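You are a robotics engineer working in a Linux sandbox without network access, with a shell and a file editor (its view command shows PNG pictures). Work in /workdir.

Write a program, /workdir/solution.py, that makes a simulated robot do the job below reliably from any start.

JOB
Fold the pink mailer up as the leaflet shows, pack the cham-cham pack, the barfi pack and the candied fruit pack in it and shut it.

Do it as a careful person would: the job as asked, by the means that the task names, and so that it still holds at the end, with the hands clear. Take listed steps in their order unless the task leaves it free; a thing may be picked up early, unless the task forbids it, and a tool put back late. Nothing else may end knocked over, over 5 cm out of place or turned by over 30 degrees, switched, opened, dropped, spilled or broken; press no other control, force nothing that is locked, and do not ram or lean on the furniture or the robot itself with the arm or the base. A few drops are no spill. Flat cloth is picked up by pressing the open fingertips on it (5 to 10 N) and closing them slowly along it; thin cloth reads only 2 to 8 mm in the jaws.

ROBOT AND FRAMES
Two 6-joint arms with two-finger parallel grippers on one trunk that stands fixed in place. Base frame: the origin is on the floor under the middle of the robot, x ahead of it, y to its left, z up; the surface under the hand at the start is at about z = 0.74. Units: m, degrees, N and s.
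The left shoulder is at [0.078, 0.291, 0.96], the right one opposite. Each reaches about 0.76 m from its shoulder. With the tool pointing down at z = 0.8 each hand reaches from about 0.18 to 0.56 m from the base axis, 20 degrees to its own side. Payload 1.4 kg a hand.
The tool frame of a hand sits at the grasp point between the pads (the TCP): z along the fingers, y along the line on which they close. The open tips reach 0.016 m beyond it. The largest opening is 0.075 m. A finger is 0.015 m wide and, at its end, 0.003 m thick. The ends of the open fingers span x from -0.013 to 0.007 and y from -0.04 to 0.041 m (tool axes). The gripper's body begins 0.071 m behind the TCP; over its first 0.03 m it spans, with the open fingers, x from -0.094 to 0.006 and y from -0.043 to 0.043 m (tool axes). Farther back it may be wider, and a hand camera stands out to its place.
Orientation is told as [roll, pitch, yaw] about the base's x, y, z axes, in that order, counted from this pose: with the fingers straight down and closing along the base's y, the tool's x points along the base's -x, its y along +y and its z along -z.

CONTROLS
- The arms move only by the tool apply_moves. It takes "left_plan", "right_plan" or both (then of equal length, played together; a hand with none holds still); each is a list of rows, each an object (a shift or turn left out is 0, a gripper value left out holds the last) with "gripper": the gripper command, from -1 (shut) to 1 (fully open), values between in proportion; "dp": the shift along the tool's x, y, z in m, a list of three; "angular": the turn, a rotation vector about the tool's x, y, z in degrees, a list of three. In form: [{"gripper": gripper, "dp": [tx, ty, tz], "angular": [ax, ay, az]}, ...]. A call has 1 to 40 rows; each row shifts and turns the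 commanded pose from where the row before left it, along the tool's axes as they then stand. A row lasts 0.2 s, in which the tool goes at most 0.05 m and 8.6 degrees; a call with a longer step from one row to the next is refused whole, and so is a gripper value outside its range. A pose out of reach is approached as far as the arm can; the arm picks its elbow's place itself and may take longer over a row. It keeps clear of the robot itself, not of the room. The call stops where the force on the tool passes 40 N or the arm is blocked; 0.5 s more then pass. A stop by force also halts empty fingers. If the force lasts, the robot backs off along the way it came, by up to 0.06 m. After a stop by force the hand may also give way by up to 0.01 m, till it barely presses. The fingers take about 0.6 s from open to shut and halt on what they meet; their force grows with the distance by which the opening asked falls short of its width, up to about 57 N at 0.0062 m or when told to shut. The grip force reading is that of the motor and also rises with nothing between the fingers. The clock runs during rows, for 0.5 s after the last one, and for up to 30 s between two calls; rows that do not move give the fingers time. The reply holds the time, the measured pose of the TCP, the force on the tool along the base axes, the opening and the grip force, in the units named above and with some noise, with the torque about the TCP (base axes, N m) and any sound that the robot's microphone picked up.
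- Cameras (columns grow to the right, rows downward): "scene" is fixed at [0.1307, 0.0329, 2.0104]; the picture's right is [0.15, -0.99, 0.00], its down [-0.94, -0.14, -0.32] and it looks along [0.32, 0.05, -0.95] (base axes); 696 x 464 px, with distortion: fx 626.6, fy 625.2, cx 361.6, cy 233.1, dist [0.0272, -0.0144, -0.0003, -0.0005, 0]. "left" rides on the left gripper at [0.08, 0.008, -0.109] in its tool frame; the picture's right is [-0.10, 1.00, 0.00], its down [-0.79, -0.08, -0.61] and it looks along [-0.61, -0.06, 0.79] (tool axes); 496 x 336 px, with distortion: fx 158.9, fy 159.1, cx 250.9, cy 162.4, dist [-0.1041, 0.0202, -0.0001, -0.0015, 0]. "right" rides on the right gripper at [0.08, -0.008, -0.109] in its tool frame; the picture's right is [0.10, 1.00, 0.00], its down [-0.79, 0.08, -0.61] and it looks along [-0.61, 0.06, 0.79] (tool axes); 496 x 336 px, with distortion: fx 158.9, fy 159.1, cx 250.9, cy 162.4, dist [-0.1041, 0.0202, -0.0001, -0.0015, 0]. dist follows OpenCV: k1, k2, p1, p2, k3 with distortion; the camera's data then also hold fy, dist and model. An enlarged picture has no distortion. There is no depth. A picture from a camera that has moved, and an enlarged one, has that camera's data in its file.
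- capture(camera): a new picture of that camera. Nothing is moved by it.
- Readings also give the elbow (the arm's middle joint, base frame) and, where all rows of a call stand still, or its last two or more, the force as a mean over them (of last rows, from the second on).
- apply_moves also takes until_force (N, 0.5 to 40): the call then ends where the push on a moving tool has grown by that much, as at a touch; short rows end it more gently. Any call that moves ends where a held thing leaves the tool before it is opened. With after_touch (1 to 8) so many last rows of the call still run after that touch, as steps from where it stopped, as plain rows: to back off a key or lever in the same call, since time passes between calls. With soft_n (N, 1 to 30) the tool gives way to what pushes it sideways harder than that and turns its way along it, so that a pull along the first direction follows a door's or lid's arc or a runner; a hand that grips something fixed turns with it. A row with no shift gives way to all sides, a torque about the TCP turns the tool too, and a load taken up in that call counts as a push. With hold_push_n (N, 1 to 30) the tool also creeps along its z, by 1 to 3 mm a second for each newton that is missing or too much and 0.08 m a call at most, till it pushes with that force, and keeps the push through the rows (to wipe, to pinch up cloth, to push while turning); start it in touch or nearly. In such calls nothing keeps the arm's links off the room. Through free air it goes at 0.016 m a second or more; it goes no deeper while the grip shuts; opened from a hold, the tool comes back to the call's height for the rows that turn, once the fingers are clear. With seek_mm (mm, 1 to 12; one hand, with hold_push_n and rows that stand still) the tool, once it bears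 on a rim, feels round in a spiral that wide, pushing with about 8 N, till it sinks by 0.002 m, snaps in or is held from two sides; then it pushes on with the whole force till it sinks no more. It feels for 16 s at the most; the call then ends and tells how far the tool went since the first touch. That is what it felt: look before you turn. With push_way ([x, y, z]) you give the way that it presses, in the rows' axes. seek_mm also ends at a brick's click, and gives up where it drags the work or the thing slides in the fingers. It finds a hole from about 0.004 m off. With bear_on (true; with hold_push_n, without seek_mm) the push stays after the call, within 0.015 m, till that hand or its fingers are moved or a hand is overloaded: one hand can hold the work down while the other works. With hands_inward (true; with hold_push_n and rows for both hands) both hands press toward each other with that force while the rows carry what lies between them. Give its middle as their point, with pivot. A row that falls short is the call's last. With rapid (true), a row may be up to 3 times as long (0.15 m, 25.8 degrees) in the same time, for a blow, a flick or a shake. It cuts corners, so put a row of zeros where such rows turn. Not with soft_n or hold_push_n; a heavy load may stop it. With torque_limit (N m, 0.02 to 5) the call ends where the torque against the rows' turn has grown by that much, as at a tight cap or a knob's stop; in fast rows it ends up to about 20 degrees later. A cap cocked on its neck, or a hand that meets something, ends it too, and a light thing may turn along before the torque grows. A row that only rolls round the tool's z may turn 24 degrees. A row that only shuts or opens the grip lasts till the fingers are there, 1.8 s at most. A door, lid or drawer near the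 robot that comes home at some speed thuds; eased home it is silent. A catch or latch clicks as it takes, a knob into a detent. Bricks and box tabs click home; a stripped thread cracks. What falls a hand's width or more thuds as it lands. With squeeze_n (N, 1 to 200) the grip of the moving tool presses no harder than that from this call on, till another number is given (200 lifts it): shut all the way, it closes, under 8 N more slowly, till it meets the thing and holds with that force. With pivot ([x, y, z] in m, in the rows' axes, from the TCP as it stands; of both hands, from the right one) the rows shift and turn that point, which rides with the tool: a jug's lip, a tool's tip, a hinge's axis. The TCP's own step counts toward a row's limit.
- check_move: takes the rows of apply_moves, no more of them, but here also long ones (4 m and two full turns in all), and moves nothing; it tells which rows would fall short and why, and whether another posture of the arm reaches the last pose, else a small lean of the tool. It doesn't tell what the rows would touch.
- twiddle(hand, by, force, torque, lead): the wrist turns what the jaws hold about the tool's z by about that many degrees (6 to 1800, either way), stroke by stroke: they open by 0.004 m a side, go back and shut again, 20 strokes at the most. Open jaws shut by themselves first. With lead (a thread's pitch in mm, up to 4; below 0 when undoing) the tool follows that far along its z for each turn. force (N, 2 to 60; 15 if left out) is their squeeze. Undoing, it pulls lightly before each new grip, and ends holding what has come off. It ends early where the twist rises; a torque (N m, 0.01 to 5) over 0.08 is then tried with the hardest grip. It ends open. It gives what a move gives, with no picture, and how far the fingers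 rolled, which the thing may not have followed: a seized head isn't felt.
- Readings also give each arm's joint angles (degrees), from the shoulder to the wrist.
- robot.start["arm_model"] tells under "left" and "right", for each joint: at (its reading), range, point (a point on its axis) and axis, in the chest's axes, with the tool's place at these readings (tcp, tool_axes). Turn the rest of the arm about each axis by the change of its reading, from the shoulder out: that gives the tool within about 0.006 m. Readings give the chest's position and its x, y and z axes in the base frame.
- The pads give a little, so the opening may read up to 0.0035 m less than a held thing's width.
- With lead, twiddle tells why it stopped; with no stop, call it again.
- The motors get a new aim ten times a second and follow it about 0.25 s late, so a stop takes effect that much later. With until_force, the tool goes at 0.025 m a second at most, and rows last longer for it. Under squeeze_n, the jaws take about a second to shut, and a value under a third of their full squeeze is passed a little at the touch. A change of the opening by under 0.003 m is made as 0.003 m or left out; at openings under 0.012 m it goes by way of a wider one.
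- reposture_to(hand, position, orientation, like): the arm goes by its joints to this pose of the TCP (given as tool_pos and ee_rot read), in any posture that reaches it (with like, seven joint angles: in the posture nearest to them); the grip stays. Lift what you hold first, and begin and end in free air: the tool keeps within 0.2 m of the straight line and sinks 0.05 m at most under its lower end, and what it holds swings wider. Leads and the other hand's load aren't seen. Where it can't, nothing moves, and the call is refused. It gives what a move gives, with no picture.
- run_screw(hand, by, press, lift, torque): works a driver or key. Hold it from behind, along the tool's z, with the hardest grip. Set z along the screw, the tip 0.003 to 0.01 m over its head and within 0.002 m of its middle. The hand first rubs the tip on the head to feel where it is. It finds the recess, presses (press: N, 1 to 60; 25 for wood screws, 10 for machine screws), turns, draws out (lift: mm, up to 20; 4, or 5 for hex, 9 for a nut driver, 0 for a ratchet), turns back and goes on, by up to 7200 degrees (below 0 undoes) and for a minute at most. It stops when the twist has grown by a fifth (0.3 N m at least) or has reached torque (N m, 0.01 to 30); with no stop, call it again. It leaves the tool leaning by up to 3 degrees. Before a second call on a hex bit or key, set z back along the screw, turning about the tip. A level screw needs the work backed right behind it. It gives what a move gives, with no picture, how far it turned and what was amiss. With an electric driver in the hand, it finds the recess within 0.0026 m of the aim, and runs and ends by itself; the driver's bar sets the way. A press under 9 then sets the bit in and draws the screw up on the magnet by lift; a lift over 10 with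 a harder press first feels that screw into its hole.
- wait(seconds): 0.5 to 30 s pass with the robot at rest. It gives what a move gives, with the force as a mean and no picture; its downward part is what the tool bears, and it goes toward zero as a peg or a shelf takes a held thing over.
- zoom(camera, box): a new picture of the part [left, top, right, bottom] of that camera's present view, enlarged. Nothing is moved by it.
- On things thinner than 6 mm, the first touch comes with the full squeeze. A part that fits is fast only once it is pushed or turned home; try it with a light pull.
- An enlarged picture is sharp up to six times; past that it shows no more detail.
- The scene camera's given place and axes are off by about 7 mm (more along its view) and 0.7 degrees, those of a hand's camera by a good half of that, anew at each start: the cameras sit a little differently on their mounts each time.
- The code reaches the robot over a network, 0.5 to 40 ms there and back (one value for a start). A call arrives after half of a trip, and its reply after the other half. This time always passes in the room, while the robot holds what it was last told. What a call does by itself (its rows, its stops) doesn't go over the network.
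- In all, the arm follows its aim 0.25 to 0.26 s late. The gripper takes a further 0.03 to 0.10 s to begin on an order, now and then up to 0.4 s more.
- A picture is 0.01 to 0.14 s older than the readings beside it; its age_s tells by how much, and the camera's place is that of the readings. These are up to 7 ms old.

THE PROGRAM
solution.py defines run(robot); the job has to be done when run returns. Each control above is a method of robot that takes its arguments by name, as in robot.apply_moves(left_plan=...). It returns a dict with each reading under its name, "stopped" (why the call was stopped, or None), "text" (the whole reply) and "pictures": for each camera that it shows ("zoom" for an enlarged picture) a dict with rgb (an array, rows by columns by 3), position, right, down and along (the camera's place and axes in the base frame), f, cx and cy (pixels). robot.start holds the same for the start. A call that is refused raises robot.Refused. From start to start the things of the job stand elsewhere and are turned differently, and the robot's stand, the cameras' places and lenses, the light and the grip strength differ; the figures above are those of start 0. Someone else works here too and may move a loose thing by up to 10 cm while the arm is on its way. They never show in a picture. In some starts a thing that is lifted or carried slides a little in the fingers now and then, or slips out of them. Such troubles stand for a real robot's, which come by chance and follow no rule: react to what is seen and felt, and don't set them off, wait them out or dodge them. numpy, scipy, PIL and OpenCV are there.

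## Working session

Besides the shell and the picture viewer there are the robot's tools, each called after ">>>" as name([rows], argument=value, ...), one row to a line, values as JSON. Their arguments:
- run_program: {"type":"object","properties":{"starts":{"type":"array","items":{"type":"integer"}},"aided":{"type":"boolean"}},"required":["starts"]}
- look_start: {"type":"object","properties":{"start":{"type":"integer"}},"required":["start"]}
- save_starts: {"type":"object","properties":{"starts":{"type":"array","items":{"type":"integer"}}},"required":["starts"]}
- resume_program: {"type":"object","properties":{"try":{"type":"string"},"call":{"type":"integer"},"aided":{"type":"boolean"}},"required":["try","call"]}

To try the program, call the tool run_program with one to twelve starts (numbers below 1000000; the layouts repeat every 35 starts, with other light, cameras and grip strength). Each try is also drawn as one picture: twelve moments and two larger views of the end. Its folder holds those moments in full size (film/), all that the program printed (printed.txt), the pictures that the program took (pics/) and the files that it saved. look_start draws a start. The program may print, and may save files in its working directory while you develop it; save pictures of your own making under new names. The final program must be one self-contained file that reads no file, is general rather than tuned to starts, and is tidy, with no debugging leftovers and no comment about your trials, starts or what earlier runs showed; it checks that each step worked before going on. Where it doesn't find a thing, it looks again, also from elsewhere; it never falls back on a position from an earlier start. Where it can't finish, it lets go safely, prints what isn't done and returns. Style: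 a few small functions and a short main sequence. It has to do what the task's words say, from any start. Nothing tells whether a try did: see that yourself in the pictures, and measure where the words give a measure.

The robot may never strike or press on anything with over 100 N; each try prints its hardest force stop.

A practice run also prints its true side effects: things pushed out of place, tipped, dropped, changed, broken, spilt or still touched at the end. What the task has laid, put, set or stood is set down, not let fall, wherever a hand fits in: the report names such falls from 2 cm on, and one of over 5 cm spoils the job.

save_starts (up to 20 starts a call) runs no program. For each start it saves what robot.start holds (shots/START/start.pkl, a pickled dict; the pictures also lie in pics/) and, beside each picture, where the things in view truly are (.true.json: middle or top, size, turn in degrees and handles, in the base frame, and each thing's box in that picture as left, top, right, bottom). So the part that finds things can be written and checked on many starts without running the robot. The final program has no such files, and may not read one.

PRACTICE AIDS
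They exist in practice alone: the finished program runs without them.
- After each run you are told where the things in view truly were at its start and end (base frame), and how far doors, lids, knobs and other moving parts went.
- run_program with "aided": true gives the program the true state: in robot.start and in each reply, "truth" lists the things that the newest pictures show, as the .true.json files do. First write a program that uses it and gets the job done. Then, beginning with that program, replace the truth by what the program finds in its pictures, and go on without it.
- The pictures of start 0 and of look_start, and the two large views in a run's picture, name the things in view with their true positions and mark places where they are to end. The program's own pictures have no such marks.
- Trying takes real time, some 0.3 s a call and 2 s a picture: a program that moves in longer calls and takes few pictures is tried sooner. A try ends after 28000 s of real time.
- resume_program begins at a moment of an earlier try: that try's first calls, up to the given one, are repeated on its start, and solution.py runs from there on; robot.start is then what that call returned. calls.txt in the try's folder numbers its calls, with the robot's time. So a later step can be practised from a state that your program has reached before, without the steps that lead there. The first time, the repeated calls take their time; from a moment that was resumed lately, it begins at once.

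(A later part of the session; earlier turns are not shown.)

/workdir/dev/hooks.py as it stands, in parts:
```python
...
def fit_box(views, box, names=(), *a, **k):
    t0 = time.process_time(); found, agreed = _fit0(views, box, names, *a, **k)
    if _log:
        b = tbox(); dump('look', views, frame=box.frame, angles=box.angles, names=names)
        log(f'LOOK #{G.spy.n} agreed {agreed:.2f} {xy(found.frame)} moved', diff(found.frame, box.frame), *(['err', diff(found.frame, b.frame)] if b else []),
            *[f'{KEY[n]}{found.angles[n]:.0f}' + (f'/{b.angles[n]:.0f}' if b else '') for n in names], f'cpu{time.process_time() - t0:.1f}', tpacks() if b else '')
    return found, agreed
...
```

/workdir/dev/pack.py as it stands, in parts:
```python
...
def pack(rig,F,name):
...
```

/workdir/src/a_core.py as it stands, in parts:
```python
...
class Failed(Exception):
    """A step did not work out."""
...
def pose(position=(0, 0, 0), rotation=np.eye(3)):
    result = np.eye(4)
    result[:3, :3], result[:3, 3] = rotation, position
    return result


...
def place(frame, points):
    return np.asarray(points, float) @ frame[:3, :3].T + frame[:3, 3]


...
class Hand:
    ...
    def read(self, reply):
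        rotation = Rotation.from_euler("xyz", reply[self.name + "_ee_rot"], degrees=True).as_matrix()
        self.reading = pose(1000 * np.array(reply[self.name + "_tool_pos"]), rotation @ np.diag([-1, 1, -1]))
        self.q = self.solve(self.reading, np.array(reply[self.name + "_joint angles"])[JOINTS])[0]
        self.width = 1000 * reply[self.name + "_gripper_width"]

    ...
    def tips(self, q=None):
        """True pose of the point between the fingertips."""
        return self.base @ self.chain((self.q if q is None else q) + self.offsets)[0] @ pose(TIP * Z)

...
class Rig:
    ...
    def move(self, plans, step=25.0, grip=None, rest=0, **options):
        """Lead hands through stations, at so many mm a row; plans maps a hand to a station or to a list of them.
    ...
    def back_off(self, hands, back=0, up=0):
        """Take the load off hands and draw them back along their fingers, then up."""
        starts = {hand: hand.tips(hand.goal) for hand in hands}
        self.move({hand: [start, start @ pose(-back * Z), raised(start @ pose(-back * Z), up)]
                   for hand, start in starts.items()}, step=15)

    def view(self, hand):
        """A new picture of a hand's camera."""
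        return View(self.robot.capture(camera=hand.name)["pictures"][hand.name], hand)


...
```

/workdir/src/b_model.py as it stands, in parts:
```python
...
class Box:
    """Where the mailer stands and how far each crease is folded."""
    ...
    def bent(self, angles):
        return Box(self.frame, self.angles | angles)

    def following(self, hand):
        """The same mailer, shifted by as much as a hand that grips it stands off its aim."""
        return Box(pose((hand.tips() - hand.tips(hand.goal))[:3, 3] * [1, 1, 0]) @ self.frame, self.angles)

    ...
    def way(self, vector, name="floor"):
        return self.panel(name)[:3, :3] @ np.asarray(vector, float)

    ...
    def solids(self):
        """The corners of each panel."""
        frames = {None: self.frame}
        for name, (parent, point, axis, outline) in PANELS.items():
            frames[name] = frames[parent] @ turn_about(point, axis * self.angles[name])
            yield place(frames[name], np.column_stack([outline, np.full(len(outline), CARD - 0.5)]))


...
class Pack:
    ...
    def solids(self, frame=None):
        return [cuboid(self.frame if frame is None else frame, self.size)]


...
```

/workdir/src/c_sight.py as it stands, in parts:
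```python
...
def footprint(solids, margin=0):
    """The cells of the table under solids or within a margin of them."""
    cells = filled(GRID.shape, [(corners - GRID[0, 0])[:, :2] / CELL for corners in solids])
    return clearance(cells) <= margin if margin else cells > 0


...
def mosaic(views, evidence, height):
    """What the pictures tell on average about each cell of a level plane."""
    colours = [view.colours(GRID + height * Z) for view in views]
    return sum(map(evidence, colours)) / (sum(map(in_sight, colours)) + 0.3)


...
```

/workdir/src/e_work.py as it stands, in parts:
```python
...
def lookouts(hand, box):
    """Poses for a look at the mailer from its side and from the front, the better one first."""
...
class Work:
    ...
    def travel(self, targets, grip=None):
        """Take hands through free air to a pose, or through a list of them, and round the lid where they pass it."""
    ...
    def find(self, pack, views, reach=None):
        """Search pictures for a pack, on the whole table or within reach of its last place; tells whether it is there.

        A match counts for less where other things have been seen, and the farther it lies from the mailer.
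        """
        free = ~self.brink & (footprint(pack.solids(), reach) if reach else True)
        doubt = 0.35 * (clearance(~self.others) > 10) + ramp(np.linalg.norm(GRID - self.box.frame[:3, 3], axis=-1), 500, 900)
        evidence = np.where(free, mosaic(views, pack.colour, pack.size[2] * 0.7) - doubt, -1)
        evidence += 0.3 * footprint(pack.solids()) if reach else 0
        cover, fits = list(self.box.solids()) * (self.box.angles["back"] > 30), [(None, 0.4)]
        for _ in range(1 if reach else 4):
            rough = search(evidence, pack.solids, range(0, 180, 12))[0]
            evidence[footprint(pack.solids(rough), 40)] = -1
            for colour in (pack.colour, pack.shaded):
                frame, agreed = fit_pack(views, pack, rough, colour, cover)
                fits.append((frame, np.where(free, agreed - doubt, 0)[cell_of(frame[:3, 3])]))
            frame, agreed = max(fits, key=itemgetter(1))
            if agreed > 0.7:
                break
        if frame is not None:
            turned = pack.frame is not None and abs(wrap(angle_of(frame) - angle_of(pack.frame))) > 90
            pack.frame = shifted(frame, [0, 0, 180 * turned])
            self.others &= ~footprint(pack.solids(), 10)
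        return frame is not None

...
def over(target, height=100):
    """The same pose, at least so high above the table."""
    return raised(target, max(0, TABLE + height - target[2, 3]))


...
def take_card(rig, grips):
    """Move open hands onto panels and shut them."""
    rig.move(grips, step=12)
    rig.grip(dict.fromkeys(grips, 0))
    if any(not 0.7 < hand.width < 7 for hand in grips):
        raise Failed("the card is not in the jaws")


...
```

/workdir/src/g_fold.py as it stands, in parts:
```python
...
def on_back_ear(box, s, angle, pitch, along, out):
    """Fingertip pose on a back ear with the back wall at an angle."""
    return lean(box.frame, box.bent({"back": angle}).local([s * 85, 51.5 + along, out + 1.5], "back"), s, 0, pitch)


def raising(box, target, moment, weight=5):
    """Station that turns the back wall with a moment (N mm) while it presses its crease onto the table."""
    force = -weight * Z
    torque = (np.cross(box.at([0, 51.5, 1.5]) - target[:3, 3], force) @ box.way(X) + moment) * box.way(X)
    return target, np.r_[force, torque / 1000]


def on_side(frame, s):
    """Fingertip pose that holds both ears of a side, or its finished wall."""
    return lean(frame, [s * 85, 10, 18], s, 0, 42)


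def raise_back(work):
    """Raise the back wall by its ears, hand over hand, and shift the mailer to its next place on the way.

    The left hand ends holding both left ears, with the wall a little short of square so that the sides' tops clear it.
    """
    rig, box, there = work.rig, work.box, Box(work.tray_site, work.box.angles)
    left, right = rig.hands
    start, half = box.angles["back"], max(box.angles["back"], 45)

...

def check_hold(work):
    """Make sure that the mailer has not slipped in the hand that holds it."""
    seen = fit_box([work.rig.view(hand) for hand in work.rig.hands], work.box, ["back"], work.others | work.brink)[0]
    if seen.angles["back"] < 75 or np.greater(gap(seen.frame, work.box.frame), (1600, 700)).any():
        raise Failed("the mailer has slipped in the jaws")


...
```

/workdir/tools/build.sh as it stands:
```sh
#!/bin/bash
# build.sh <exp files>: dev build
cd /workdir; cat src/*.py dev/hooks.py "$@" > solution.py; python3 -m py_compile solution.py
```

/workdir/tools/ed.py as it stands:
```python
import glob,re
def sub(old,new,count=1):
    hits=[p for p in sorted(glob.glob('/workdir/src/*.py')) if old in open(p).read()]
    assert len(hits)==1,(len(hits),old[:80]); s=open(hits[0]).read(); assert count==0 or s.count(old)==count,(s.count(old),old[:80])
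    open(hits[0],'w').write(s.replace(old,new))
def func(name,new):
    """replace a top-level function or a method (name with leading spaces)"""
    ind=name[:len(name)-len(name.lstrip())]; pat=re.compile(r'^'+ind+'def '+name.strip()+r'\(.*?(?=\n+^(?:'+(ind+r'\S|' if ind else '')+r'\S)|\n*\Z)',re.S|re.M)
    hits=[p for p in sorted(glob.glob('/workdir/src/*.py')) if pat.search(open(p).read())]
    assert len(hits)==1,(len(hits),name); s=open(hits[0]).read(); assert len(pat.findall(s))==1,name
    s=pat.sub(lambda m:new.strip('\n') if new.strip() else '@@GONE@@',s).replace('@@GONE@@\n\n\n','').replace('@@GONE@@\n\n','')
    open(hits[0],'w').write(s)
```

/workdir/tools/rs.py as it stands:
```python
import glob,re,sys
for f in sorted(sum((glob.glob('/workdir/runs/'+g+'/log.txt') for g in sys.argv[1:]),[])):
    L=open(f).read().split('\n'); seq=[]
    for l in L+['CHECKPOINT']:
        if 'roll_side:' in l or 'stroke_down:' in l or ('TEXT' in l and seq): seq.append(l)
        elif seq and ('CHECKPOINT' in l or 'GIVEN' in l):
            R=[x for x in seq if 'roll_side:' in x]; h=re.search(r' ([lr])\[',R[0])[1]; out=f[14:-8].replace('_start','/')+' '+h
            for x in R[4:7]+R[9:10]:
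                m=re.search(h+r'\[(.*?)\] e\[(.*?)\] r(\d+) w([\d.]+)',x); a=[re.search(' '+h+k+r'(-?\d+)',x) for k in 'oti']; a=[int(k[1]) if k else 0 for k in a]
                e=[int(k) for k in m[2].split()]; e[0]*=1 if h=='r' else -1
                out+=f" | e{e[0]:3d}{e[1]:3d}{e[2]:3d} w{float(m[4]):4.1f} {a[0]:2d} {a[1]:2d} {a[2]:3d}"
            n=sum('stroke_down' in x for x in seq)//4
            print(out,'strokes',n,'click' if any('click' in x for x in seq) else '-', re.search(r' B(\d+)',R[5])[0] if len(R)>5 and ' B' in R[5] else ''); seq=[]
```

```bash
cd /workdir; for r in 081_start54 081_start53; do echo == $r; sed -n '/CHECKPOINT pack_all/,/CHECKPOINT fold_wings/p' runs/$r/log.txt | grep -E "PACK|TRY|FAILED|pick_up|locate" | sed -E 's/ \| .*//' | cut -c1-100 | awk '/PACK/ && $5<0.15 {next} {print}' | head -60; done; cat tools/pw.py
```

```text
== 081_start54
TRY put_in cham-cham pack
#233 t513 pick_up:1090 r[267 179 87] e[1 0 4] r0 w75.0
PACK #234 cham- agreed 0.92 [575 -272 y72] err [ 0.  -3.5  1.3]
PACK #234 cham- agreed 0.94 [574 -273 y72] err [-1.2 -3.1  0.8]
#235 t515 pick_up:1096 r[268 180 13] e[0 0 0] r0 w67.0
#236 t519 pick_up:1097 r[268 178 9] e[0 -2 -4] r1 w44.5
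#237 t520 pick_up:1098 r[268 178 27] e[0 -2 -6] r1 w44.5
PACK #247 cham- agreed 0.61 [410 -13 y-91] err [-2.5 -3.3  0.6]
#248 t545 locate:931 l[-251 -69 199] e[-1 1 -1] r0 w0.0 r[249 -56 200] e[-1 2 0] r0 w0.0
PACK #250 barfi agreed 0.41 [673 667 y53] err [ -75.9 -403.3  -39.7]
PACK #250 barfi agreed 0.20 [617 -464 y95] err [ 33.3 724.3   2.3]
PACK #250 barfi agreed 0.36 [680 655 y-165] err [ -82.1 -391.    12.3]
TRY put_in barfi pack
FAILED put_in Failed there is no room to grip the barfi pack
#263 t564 locate:931 l[-251 -70 199] e[-1 1 -1] r0 w0.0 r[249 -57 200] e[0 1 0] r0 w0.0
PACK #265 barfi agreed 0.29 [655 648 y32] err [ -56.9 -385.5   29.3]
PACK #265 barfi agreed 0.16 [616 -465 y91] err [ 33.9 724.6  -1.7]
PACK #265 barfi agreed 0.36 [680 656 y-158] err [ -82.  -391.5   19.3]
#266 t566 locate:931 l[-334 -2 198] e[-2 0 -2] r0 w0.0 r[330 13 198] e[2 0 -2] r0 w0.0
PACK #268 barfi agreed 0.32 [663 669 y69] err [ -65.9 -406.   -23.7]
PACK #268 barfi agreed 0.22 [617 -467 y92] err [ 33.2 726.8  -0.7]
PACK #268 barfi agreed 0.24 [655 650 y-150] err [ -57.7 -387.5   27.8]
PACK #268 barfi agreed 0.46 [619 266 y-2] err [-3.  -4.9 -5.2]
PACK #268 barfi agreed 0.65 [616 266 y1] err [-0.3 -4.8 -1.7]
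TRY put_in barfi pack
#269 t573 pick_up:1090 l[-272 214 76] e[1 -1 -3] r0 w75.0
PACK #270 barfi agreed 0.73 [622 265 y-177] err [-6.5 -4.   0.3]
PACK #270 barfi agreed 0.85 [621 265 y4] err [-5.3 -4.1  1.3]
#271 t575 pick_up:1096 l[-271 218 7] e[1 -2 -2] r0 w62.0
#272 t579 pick_up:1097 l[-271 218 5] e[1 -2 -4] r0 w39.5
#273 t580 pick_up:1098 l[-272 215 21] e[0 -5 -8] r1 w39.5
PACK #283 barfi agreed 0.65 [407 29 y-92] err [ 1.9 -2.9 -0.2]
TRY put_in candied fruit pack
#284 t606 pick_up:1090 r[160 187 73] e[-1 -1 -6] r0 w75.0
PACK #285 candi agreed 0.81 [576 -167 y80] err [0.7 1.2 0.8]
PACK #285 candi agreed 0.69 [576 -167 y81] err [0.5 1.5 1.3]
#286 t608 pick_up:1096 r[160 183 6] e[-1 -3 -3] r1 w75.0
#287 t612 pick_up:1097 r[160 184 4] e[-1 -2 -5] r0 w54.2
#288 t613 pick_up:1098 r[160 183 23] e[0 -3 -6] r1 w54.2
PACK #298 candi agreed 0.75 [405 -44 y-93] err [ 3.3  1.6 -0.4]
== 081_start53
TRY put_in cham-cham pack
#251 t544 pick_up:1090 r[305 65 82] e[1 0 -1] r0 w74.8
PACK #252 cham- agreed 0.91 [475 -306 y170] err [ 2.7 -2.9 -0.2]
PACK #252 cham- agreed 0.93 [474 -306 y170] err [ 1.2 -2.9  0.3]
#253 t546 pick_up:1096 r[305 62 12] e[0 -2 -1] r0 w66.7
#254 t550 pick_up:1097 r[305 61 12] e[1 -2 -1] r0 w44.3
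#255 t551 pick_up:1098 r[304 59 28] e[0 -4 -5] r1 w44.3
PACK #265 cham- agreed 0.69 [415 -9 y-88] err [-1.6 -4.3  0.6]
TRY put_in barfi pack
#266 t576 pick_up:1090 l[-285 37 78] e[-1 -3 -1] r1 w75.1
PACK #267 barfi agreed 0.88 [430 282 y-3] err [-0.8 -4.6  0.3]
PACK #267 barfi agreed 0.36 [361 330 y80] err [ 71.1 -48.8  -6.2]
#268 t578 pick_up:1096 l[-286 38 9] e[-1 -1 0] r0 w62.1
#269 t582 pick_up:1097 l[-287 38 8] e[-2 -2 -1] r1 w39.7
#270 t583 pick_up:1098 l[-287 38 27] e[-2 -2 -2] r1 w39.7
PACK #280 barfi agreed 0.60 [408 26 y-87] err [ 0.  -3.6  1.3]
#281 t608 locate:931 l[-255 -61 201] e[1 2 1] r0 w0.0 r[245 -75 199] e[1 2 -1] r0 w0.0
PACK #283 candi agreed 0.54 [438 -362 y68] err [ 0.9  2.3 -0.7]
PACK #283 candi agreed 0.20 [437 -357 y72] err [ 3.7 -2.3  3.8]
PACK #283 candi agreed 0.27 [867 -492 y2] err [-445.8  -32.7   23.8]
PACK #283 candi agreed 0.33 [872 -527 y10] err [-463.3   -1.5   31.8]
PACK #283 candi agreed 0.55 [347 -620 y8] err [ -8.3 276.4  29.3]
TRY put_in candied fruit pack
#284 t612 pick_up:1090 r[615 -75 78] e[0 -4 -1] r0 w75.1
#286 t615 locate:931 l[-256 -63 199] e[0 0 -1] r0 w0.0 r[243 -76 200] e[-1 1 0] r0 w75.1
PACK #288 candi agreed 0.61 [439 -359 y75] err [ 1.5 -0.5  6.3]
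PACK #288 candi agreed 0.36 [439 -354 y75] err [ 2.7 -4.9  6.3]
PACK #288 candi agreed 0.78 [878 -465 y-4] err [-446.5  -61.7   17.3]
FAILED put_in Failed there is no room to grip the candied fruit pack
PACK #300 candi agreed 0.39 [193 -464 y35] err [192.4 186.4 -33.2]
#301 t633 locate:931 l[-256 -62 199] e[0 1 -1] r0 w0.0 r[245 -75 199] e[1 2 -1] r0 w0.0
PACK #303 candi agreed 0.54 [438 -362 y67] err [ 0.4  2.6 -1.7]
PACK #303 candi agreed 0.16 [437 -353 y161] err [ 5.1 -5.2  2.3]
PACK #303 candi agreed 0.52 [883 -562 y13] err [-486.3   27.1   34.3]
PACK #303 candi agreed 0.58 [861 -447 y-1] err [-424.4  -72.2   20.3]
PACK #303 candi agreed 0.52 [346 -619 y-170] err [ -7.1 275.1  31.3]
TRY put_in candied fruit pack
#304 t638 pick_up:1090 r[360 29 78] e[1 0 -1] r0 w75.1
PACK #305 candi agreed 0.89 [439 -365 y68] err [-1.5  4.9 -0.7]
#306 t640 pick_up:1096 r[363 28 9] e[1 -1 0] r0 w75.1
#307 t644 pick_up:1097 r[363 27 7] e[1 -2 -2] r0 w54.3
#308 t645 pick_up:1098 r[363 28 28] e[1 -1 -1] r1 w54.3
PACK #319 candi agreed 0.75 [414 -50 y-86] err [ 4.5 -2.1  1.4]
# pw.py files...: windows of pack fits with evidence
exec(open('/workdir/tools/off.py').read())
import sys
from PIL import Image
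rows=[]
for f in sys.argv[1:]:
    d=undump('/workdir/runs/'+f); p=[p for p in packs() if p.name==d['name']][0]
    col=p.shaded if d['frame'][2,3]>TABLE+1 else p.colour
    fr,a=_fitp0(d['views'],p,d['frame'],col); ims=[]; out=''
    for v in d['views'][:3]:
        x=Window(v,d['frame'][:3,3],100,col,200); m=x.outline(p.solids(fr))
        ev=np.ascontiguousarray(np.uint8(np.dstack([127+127*x.evidence]*3))); cv2.drawContours(ev,cv2.findContours(m,cv2.RETR_LIST,cv2.CHAIN_APPROX_NONE)[0],-1,(0,255,0),1)
        ims+=[np.uint8(np.clip(x.colours,0,255)),ev]
        c=x.colours[(m>0)&(x.evidence>0.3)]
        if len(c)>20: out+=f' {v.name} hsv{np.round(np.median(hsv(c[None]),(1,2))*[1,100,100])} v90 {np.percentile(hsv(c[None])[2],90):.2f}'
    while len(ims)<6: ims.append(ims[0]*0)
    rows.append(np.hstack(ims)); print(f,round(float(a),2),xy(fr),out)
Image.fromarray(np.vstack(rows)).save('/tmp/a.png')
```

```bash
cd /workdir; cat > /tmp/e2.py <<'E'
exec(open('/workdir/tools/ed.py').read())
sub('''        evidence = np.where(free, mosaic(views, pack.colour, pack.size[2] * 0.7) - doubt, -1)
''','''        if pack.frame is not None and not reach:
            doubt -= 0.1 * footprint(pack.solids(), 100)
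        evidence = np.where(free, mosaic(views, pack.colour, pack.size[2] * 0.7) - doubt, -1)
''')
sub('''        A match counts for less where other things have been seen, and the farther it lies from the mailer.
''','''        A match counts for less where other things have been seen, far from the mailer and far from the pack's last place.
''')
func('raise_back','''
def see_back(work, hands):
    """The mailer as the cameras of these hands show it while its back wall is held up."""
    guess = work.box.bent({"back": 88})
    seen = fit_box([work.rig.view(hand) for hand in hands], guess, ["back"], work.others | work.brink)[0]
    if seen.angles["back"] < 75:
        raise Failed("the back wall is not held up")
    return seen


def raise_back(work):
    """Raise the back wall by its ears, hand over hand, and shift the mailer to its next place on the way.

    The left hand ends holding both left ears, with the wall a little short of square so that the sides' tops clear it.
    """
    rig, box, there = work.rig, work.box, Box(work.tray_site, work.box.angles)
    left, right = rig.hands
    start, half = box.angles["back"], max(box.angles["back"], 45)

    def first(box, angle):
        return on_back_ear(box, -1, angle, angle, 24, 28)

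    def second(box, angle):
        return on_back_ear(box, 1, angle, angle - 40, 33, 29)

    rig.travel({left: [over(first(box, start), 110), first(box, start) @ pose(-40 * Z)]}, grip={left: 36})
    take_card(rig, {left: first(box, start)})
    turns = ((10, 250), (20, 350), (30, 250), (half, 180))
    rig.move({left: [raising(box, first(box, angle), moment) for angle, moment in turns if angle >= start]}, step=7, rest=1)
    ear = second(box.following(left), half)
    rig.travel({right: [over(ear @ pose(-45 * Z), 120), ear @ pose(-45 * Z)]}, grip={right: 36})
    take_card(rig, {right: ear})
    rig.move({left: raising(there, first(there, half), 90, 2), right: raising(there, second(there, half), 90, 2)}, step=6, rest=2)
    there = work.box = there.following(right)
    rig.move({left: first(there, half), right: raising(there, second(there, half), 170)}, grip={left: 36}, rest=1)
    rig.back_off([left], 40)
    rig.travel({left: lookouts(left, there.bent({"back": 88}))[0]}, grip={left: 0})
    rig.move({right: [raising(there, second(there, angle), 170) for angle in np.linspace(half, 88, 6)]}, step=7, rest=1)
    work.box = see_back(work, [left])
    ears = on_side(work.box.frame, -1)
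    rig.travel({left: [over(ears @ pose(-72 * Z), 110), ears @ pose(-55 * Z)]}, grip={left: 36})
    take_card(rig, {left: ears})
    rig.move({right: right.tips(right.goal)}, grip={right: 25}, rest=2)
    rig.back_off([right], 50)
    rig.travel({right: lookouts(right, work.box)[0]}, grip={right: 0})
    work.box = see_back(work, [right])
''')
func('check_hold','')
sub("    check_hold(work)\n","    see_back(work, rig.hands)\n")
E
python3 /tmp/e2.py; cat > dev/x.py <<'E'
RESUME, UNTIL = ('081_start66','fold_right_side'), 'pack_all'
E
tools/build.sh dev/x.py; cat tools/sl.sh
```

```text
#!/bin/bash
# short log: sl.sh run [sed-removal set]
sed -E -e 's/ (rfe|rbe|lfe|lbe|ro|rt|ri|lo|lt|li)[0-9]+//g' /workdir/runs/$1/log.txt | grep -v "^SITES\|^CHECKP\|^real" | cut -c1-${2:-140}
```

>>> resume_program(try="081_start66", call=197, aided=true)

```text
start 66: the program ran to its end; ended at 593 s after 80 calls; force stops 0; side effects: none; picture: runs/083_start66/film.png
truly, at the start (base frame, m): pink mailer middle [0.444, 0.133, 0.741], turned -84.0 degrees; cham-cham pack middle [0.396, -0.177, 0.752], turned 145.0 degrees; pink mailer inside top [0.448, 0.134, 0.743], turned -84.0 degrees; barfi pack middle [0.357, 0.395, 0.75], turned 11.0 degrees; candied fruit pack middle [0.612, -0.038, 0.75], turned 61.0 degrees; pink mailer left front ear middle [0.354, 0.232, 0.741], turned to -0.0 degrees (shut 90.0, open 0.0); pink mailer right front ear middle [0.376, 0.018, 0.741], turned to -0.0 degrees (shut 90.0, open 0.0); pink mailer left wall top middle [0.428, 0.282, 0.741], turned to -0.0 degrees (shut 90.0, open 0.0); pink mailer left outer wall middle [0.431, 0.25, 0.741], turned to -0.0 degrees (shut 90.0, open 0.0); pink mailer left inner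 wall middle [0.425, 0.313, 0.741], turned to -0.0 degrees (shut 90.0, open 0.0); pink mailer front wall middle [0.364, 0.125, 0.741], turned to 0.0 degrees (shut 90.0, open 0.0); pink mailer right wall top middle [0.459, -0.016, 0.741], turned to -0.0 degrees (shut 90.0, open 0.0); pink mailer right outer wall middle [0.456, 0.016, 0.741], turned to -0.0 degrees (shut 90.0, open 0.0); pink mailer right inner wall middle [0.463, -0.047, 0.741], turned to -0.0 degrees (shut 90.0, open 0.0); pink mailer left back ear middle [0.511, 0.248, 0.741], turned to 0.0 degrees (shut 90.0, open 0.0); pink mailer back wall middle [0.524, 0.142, 0.741], turned to -0.0 degrees (shut 90.0, open 0.0)
truly, at the end (base frame, m): pink mailer middle [0.405, 0.078, 0.741], turned -91.0 degrees; cham-cham pack middle [0.517, -0.223, 0.752], turned -156.0 degrees; pink mailer inside top [0.409, 0.078, 0.743], turned -91.0 degrees; barfi pack middle [0.357, 0.395, 0.75], turned 11.0 degrees; candied fruit pack middle [0.62, -0.111, 0.75], turned 86.0 degrees; pink mailer left lid wing middle [0.46, 0.176, 0.85], turned to 0.6 degrees (shut 90.0, open 0.0); pink mailer right lid wing middle [0.456, -0.02, 0.85], turned to 0.9 degrees (shut 90.0, open 0.0); pink mailer left wall top middle [0.407, 0.164, 0.799], turned to 93.2 degrees (shut 90.0, open 0.0); pink mailer right wall top middle [0.404, -0.007, 0.799], turned to 91.5 degrees (shut 90.0, open 0.0); pink mailer left outer wall middle [0.407, 0.167, 0.771], turned to 89.5 degrees (shut 90.0, open 0.0); pink mailer right outer wall middle [0.404, -0.01, 0.771], turned to 89.5 degrees (shut 90.0, open 0.0); brass pillar sleeve middle [0.424, -0.277, 0.789], turned -90.0 degrees; pink mailer left inner wall middle [0.407, 0.16, 0.771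], turned to 86.1 degrees (shut 90.0, open 0.0); pink mailer right inner wall middle [0.404, -0.003, 0.771], turned to 87.8 degrees (shut 90.0, open 0.0); steel leg sleeve middle [0.372, -0.277, 0.773], turned -90.0 degrees; pink mailer tuck flap middle [0.459, 0.078, 0.925], turned to 0.0 degrees (shut 90.0, open 0.0)
truly, parts that move: pink mailer left front ear turns from 90 (shut) to 0 (open) degrees: -0 at the start, -14.7 to 153.4 on the way, 89.4 at the end; pink mailer right front ear turns from 90 (shut) to 0 (open) degrees: -0 at the start, -14.7 to 154.6 on the way, 89.4 at the end; pink mailer left wall top turns from 90 (shut) to 0 (open) degrees: -0 at the start, -0 to 97.4 on the way, 93.2 at the end; pink mailer left outer wall turns from 90 (shut) to 0 (open) degrees: -0 at the start, -0 to 90.5 on the way, 89.5 at the end; pink mailer left inner wall turns from 90 (shut) to 0 (open) degrees: -0 at the start, -0 to 110.5 on the way, 86.1 at the end; pink mailer front wall turns from 90 (shut) to 0 (open) degrees: 0 at the start, 0 to 141.9 on the way, 89.3 at the end; pink mailer right wall top turns from 90 (shut) to 0 (open) degrees: -0 at the start, -0.1 to 93 on the way, 91.5 at the end; pink mailer right outer wall turns from 90 (shut) to 0 (open) degrees: -0 at the start, -0 to 90.6 on the way, 89.5 at the end
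```

```bash
cd /workdir; cat runs/083*/log.txt | sed -E 's/cpu.*//; s/ [lr]w1//g' | cut -c1-170 | head -44;  python3 tools/rs.py '083_*'
```

```text
SITES edge 280.0 front [430 35 y-86] ear [385 35 y-90] tray [405 95 y-90] turn [475.  38.]
CHECKPOINT fold_right_side call 197 t 440.9 
TRY raise_back
#198 t446 raise_back:1494 l[-83 76 68] e[1 -2 -2] r0 w35.9 | [386 47 y-88] F84 rfe92 rbe97 lfe91 lbe97
#199 t447 take_card:999 l[-83 76 29] e[1 -2 -1] r0 w35.9 | [386 47 y-88] F84 rfe92 rbe97 lfe91 lbe97
#200 t449 take_card:1000 l[-83 77 29] e[1 -2 -1] r0 w2.1 | [386 46 y-88] F84 rfe92 rbe97 lfe91 lbe90
#201 t451 raise_back:1497 l[-84 50 38] e[0 -2 0] r1 w2.1 | [386 46 y-88] F84 B44 rfe92 rbe97 lfe91 lbe90
#202 t456 raise_back:1499 r[86 51 90] e[0 0 -1] r0 w35.9 | [386 46 y-88] F84 B44 rfe92 rbe97 lfe91 lbe90
#203 t457 take_card:999 r[89 54 44] e[4 0 -1] r0 w35.9 | [386 46 y-88] F84 B44 rfe92 rbe97 lfe91 lbe90
#204 t459 take_card:1000 r[88 54 43] e[3 0 -2] r0 w2.1 | [386 45 y-88] F84 B44 rfe92 rbe90 lfe91 lbe90
#205 t462 raise_back:1501 l[-88 51 39] e[4 -1 1] r1 w2.1 r[83 55 45] e[5 1 -1] r1 w2.1 | [403 87 y-89] F84 B44 rfe92 rbe92 lfe91 lbe88
#206 t463 raise_back:1503 l[-86 51 37] e[1 -1 -2] r0 w36.1 r[86 57 44] e[3 2 -1] r1 w2.1 | [403 87 y-89] F84 B45 rfe92 rbe91 lfe91 lbe88
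#207 t464 raise_back:1504 l[-85 26 70] e[3 2 3] r1 w36.1 | [403 87 y-89] F84 B45 rfe92 rbe91 lfe91 lbe88
#208 t467 raise_back:1505 l[-218 -30 189] e[1 0 -1] r0 w0.0 | [403 87 y-89] F84 B45 rfe92 rbe91 lfe91 lbe88
#209 t470 raise_back:1506 r[85 24 34] e[3 -1 -2] r1 w2.1 | [403 87 y-89] F84 B87 rfe92 rbe92 ro1 lfe91 lbe88
LOOK #210 agreed 0.95 [406 88 y-88] moved [2.  0.  1.8] err [-1.3  2.4  0.6] B88/87 
#211 t473 raise_back:1509 l[-86 -27 59] e[0 -1 0] r0 w35.9 | [403 87 y-89] F84 B87 rfe92 rbe92 ro1 lfe91 lbe88
#212 t475 take_card:999 l[-87 10 17] e[-1 -1 -1] r0 w35.9 | [403 87 y-89] F84 B87 rfe92 rbe92 ro1 lfe91 lbe88
#213 t476 take_card:1000 l[-87 10 17] e[-1 -1 -1] r0 w2.1 | [403 87 y-89] F84 B87 rfe92 rbe92 ro1 lfe91 lbe91
#214 t478 raise_back:1511 r[86 21 32] e[4 -4 -4] r1 w25.0 | [403 87 y-89] F84 B87 rfe92 rbe92 ro1 lfe91 lbe91
#215 t479 raise_back:1512 r[80 -13 71] e[-1 -1 2] r0 w25.0 | [403 87 y-89] F84 B87 rfe92 rbe92 ro1 lfe91 lbe91
#216 t482 raise_back:1513 r[214 -35 189] e[1 2 -1] r0 w0.0 | [404 87 y-89] F84 B87 rfe92 rbe92 ro1 lfe91 lbe90
LOOK #217 agreed 0.95 [404 85 y-89] moved [ 3.5 -1.5 -1.1] err [ 2.3 -0.  -0.2] B88/87 
TRY roll_side 1
#218 t484 roll_side:1551 r[218 -13 90] e[2 -2 2] r1 w0.0 | [404 87 y-89] F84 B87 rfe92 rbe92 ro1 lfe91 lbe90
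#219 t486 roll_side:1552 l[-89 10 18] e[0 0 1] r0 w2.1 r[231 -20 38] e[2 -1 0] r0 w0.0 | [406 87 y-88] t7 F83 B87 rfe92 rbe92 ro1 lfe89 lbe89 lo6 lt1
#220 t488 roll_side:1553 r[202 -19 9] e[1 -1 -3] r1 w0.0 | [406 88 y-88] t7 F83 B87 rfe92 rbe92 lfe89 lbe89 lo6 lt1
#221 t488 roll_side:1554 l[-86 9 16] e[-3 -3 -2] r1 w2.1 r[197 -17 22] e[-8 1 7] r3 w0.0 | [404 90 y-87] t1 F83 B87 rfe92 rbe92 ro13 rt7 ri6 lfe89 lbe89 lo1 lt1
LOOK #223 agreed 0.79 [405 89 y-85] moved [-4.   1.   4.4] err [1.3 1.  2.4] B88/87 
#224 t492 roll_side:1556 r[115 -13 94] e[-5 1 2] r1 w53.8 | [404 91 y-88] F83 B87 rfe92 rbe92 ro87 rt7 ri6 lfe90 lbe90 lo1 lt1
#225 t494 roll_side:1557 r[84 -11 86] e[-8 -2 3] r2 w53.8 | [402 92 y-89] F83 B86 rfe92 rbe94 ro91 rt38 ri13 lfe91 lbe91 lo1 lt1
#226 t496 roll_side:1559 r[81 -11 54] e[-1 -3 -1] r1 w63.6 | [402 92 y-89] F83 B86 rfe92 rbe94 ro88 rt88 ri12 lfe91 lbe91 lo1 lt1
#227 t499 roll_side:1564 r[83 -9 18] e[-1 3 2] r1 w24.8 | [403 86 y-87] F83 B86 rfe89 rbe90 ro89 rt89 ri75 lfe89 lbe89 lo1 lt1
#228 t500 roll_side:1566 r[82 -10 20] e[-5 2 -2] r1 w24.8 | [403 86 y-87] F83 B86 rfe89 rbe90 ro89 rt88 ri75 lfe89 lbe89 lo1 lt1
#229 t502 roll_side:1567 r[87 -9 22] e[-2 0 -1] r1 w8.4 | [402 88 y-88] F83 B86 rfe90 rbe90 ro90 rt68 ri112 lfe90 lbe90 lo1 lt1
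#230 t503 stroke_down:1582 r[86 -9 22] e[-3 0 0] r1 w18.5 | [402 88 y-88] F83 B86 rfe89 rbe89 ro89 rt69 ri104 lfe90 lbe90 lo1 lt1
#231 t504 stroke_down:1583 r[86 -9 23] e[-3 1 -1] r1 w18.5 | [402 88 y-88] F83 B86 rfe89 rbe89 ro89 rt69 ri103 lfe90 lbe90 lo1 lt1
#232 t506 stroke_down:1584 r[87 -9 24] e[-2 0 -1] r1 w9.0 | [402 88 y-88] F83 B86 rfe90 rbe90 ro90 rt69 ri111 lfe90 lbe90 lo1 lt1
  TEXT 233 heard: click
#233 t510 stroke_down:1585 r[87 -9 9] e[-2 1 2] r1 w9.2 | [402 88 y-88] F84 B86 rfe89 rbe89 ro90 rt81 ri99 lfe90 lbe90 lo1 lt1
#234 t511 roll_side:1573 r[88 -9 9] e[-1 1 2] r1 w22.3 | [402 88 y-88] F84 B86 rfe89 rbe89 ro90 rt80 ri99 lfe90 lbe90 lo1 lt1
#235 t513 roll_side:1574 r[86 -49 69] e[-3 0 1] r1 w22.3 | [402 88 y-89] F85 B87 rfe89 rbe89 ro90 rt80 ri99 lfe91 lbe91 lo1 lt1
#236 t514 roll_side:1575 r[192 -9 109] e[-1 0 2] r1 w22.3 l[-85 11 18] e[1 0 0] r0 w2.1 | [403 88 y-90] F85 B87 rfe89 rbe89 ro90 rt80 ri99 lfe92 lbe91 lo1 lt1
#237 t516 roll_side:1576 l[-85 9 18] e[1 0 0] r0 w30.0 | [404 88 y-90] F88 B87 rfe89 rbe89 ro90 rt80 ri99 lfe91 lbe91 lt1
083/66 r | e -5  1  2 w53.8 87  7   6 | e -8 -2  3 w53.8 91 38  13 | e -1 -3 -1 w63.6 88 88  12 | e -2  0 -1 w 8.4 90 68 112 strokes 1 click  B86
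083/66 l | e -3  0  3 w53.8 89  7   6 | e -3 -1  0 w54.0 90 42  13 | e  0 -2 -3 w64.3 90 88  11 | e  0 -1 -2 w 8.4 90 70 110 strokes 1 click  B87
```

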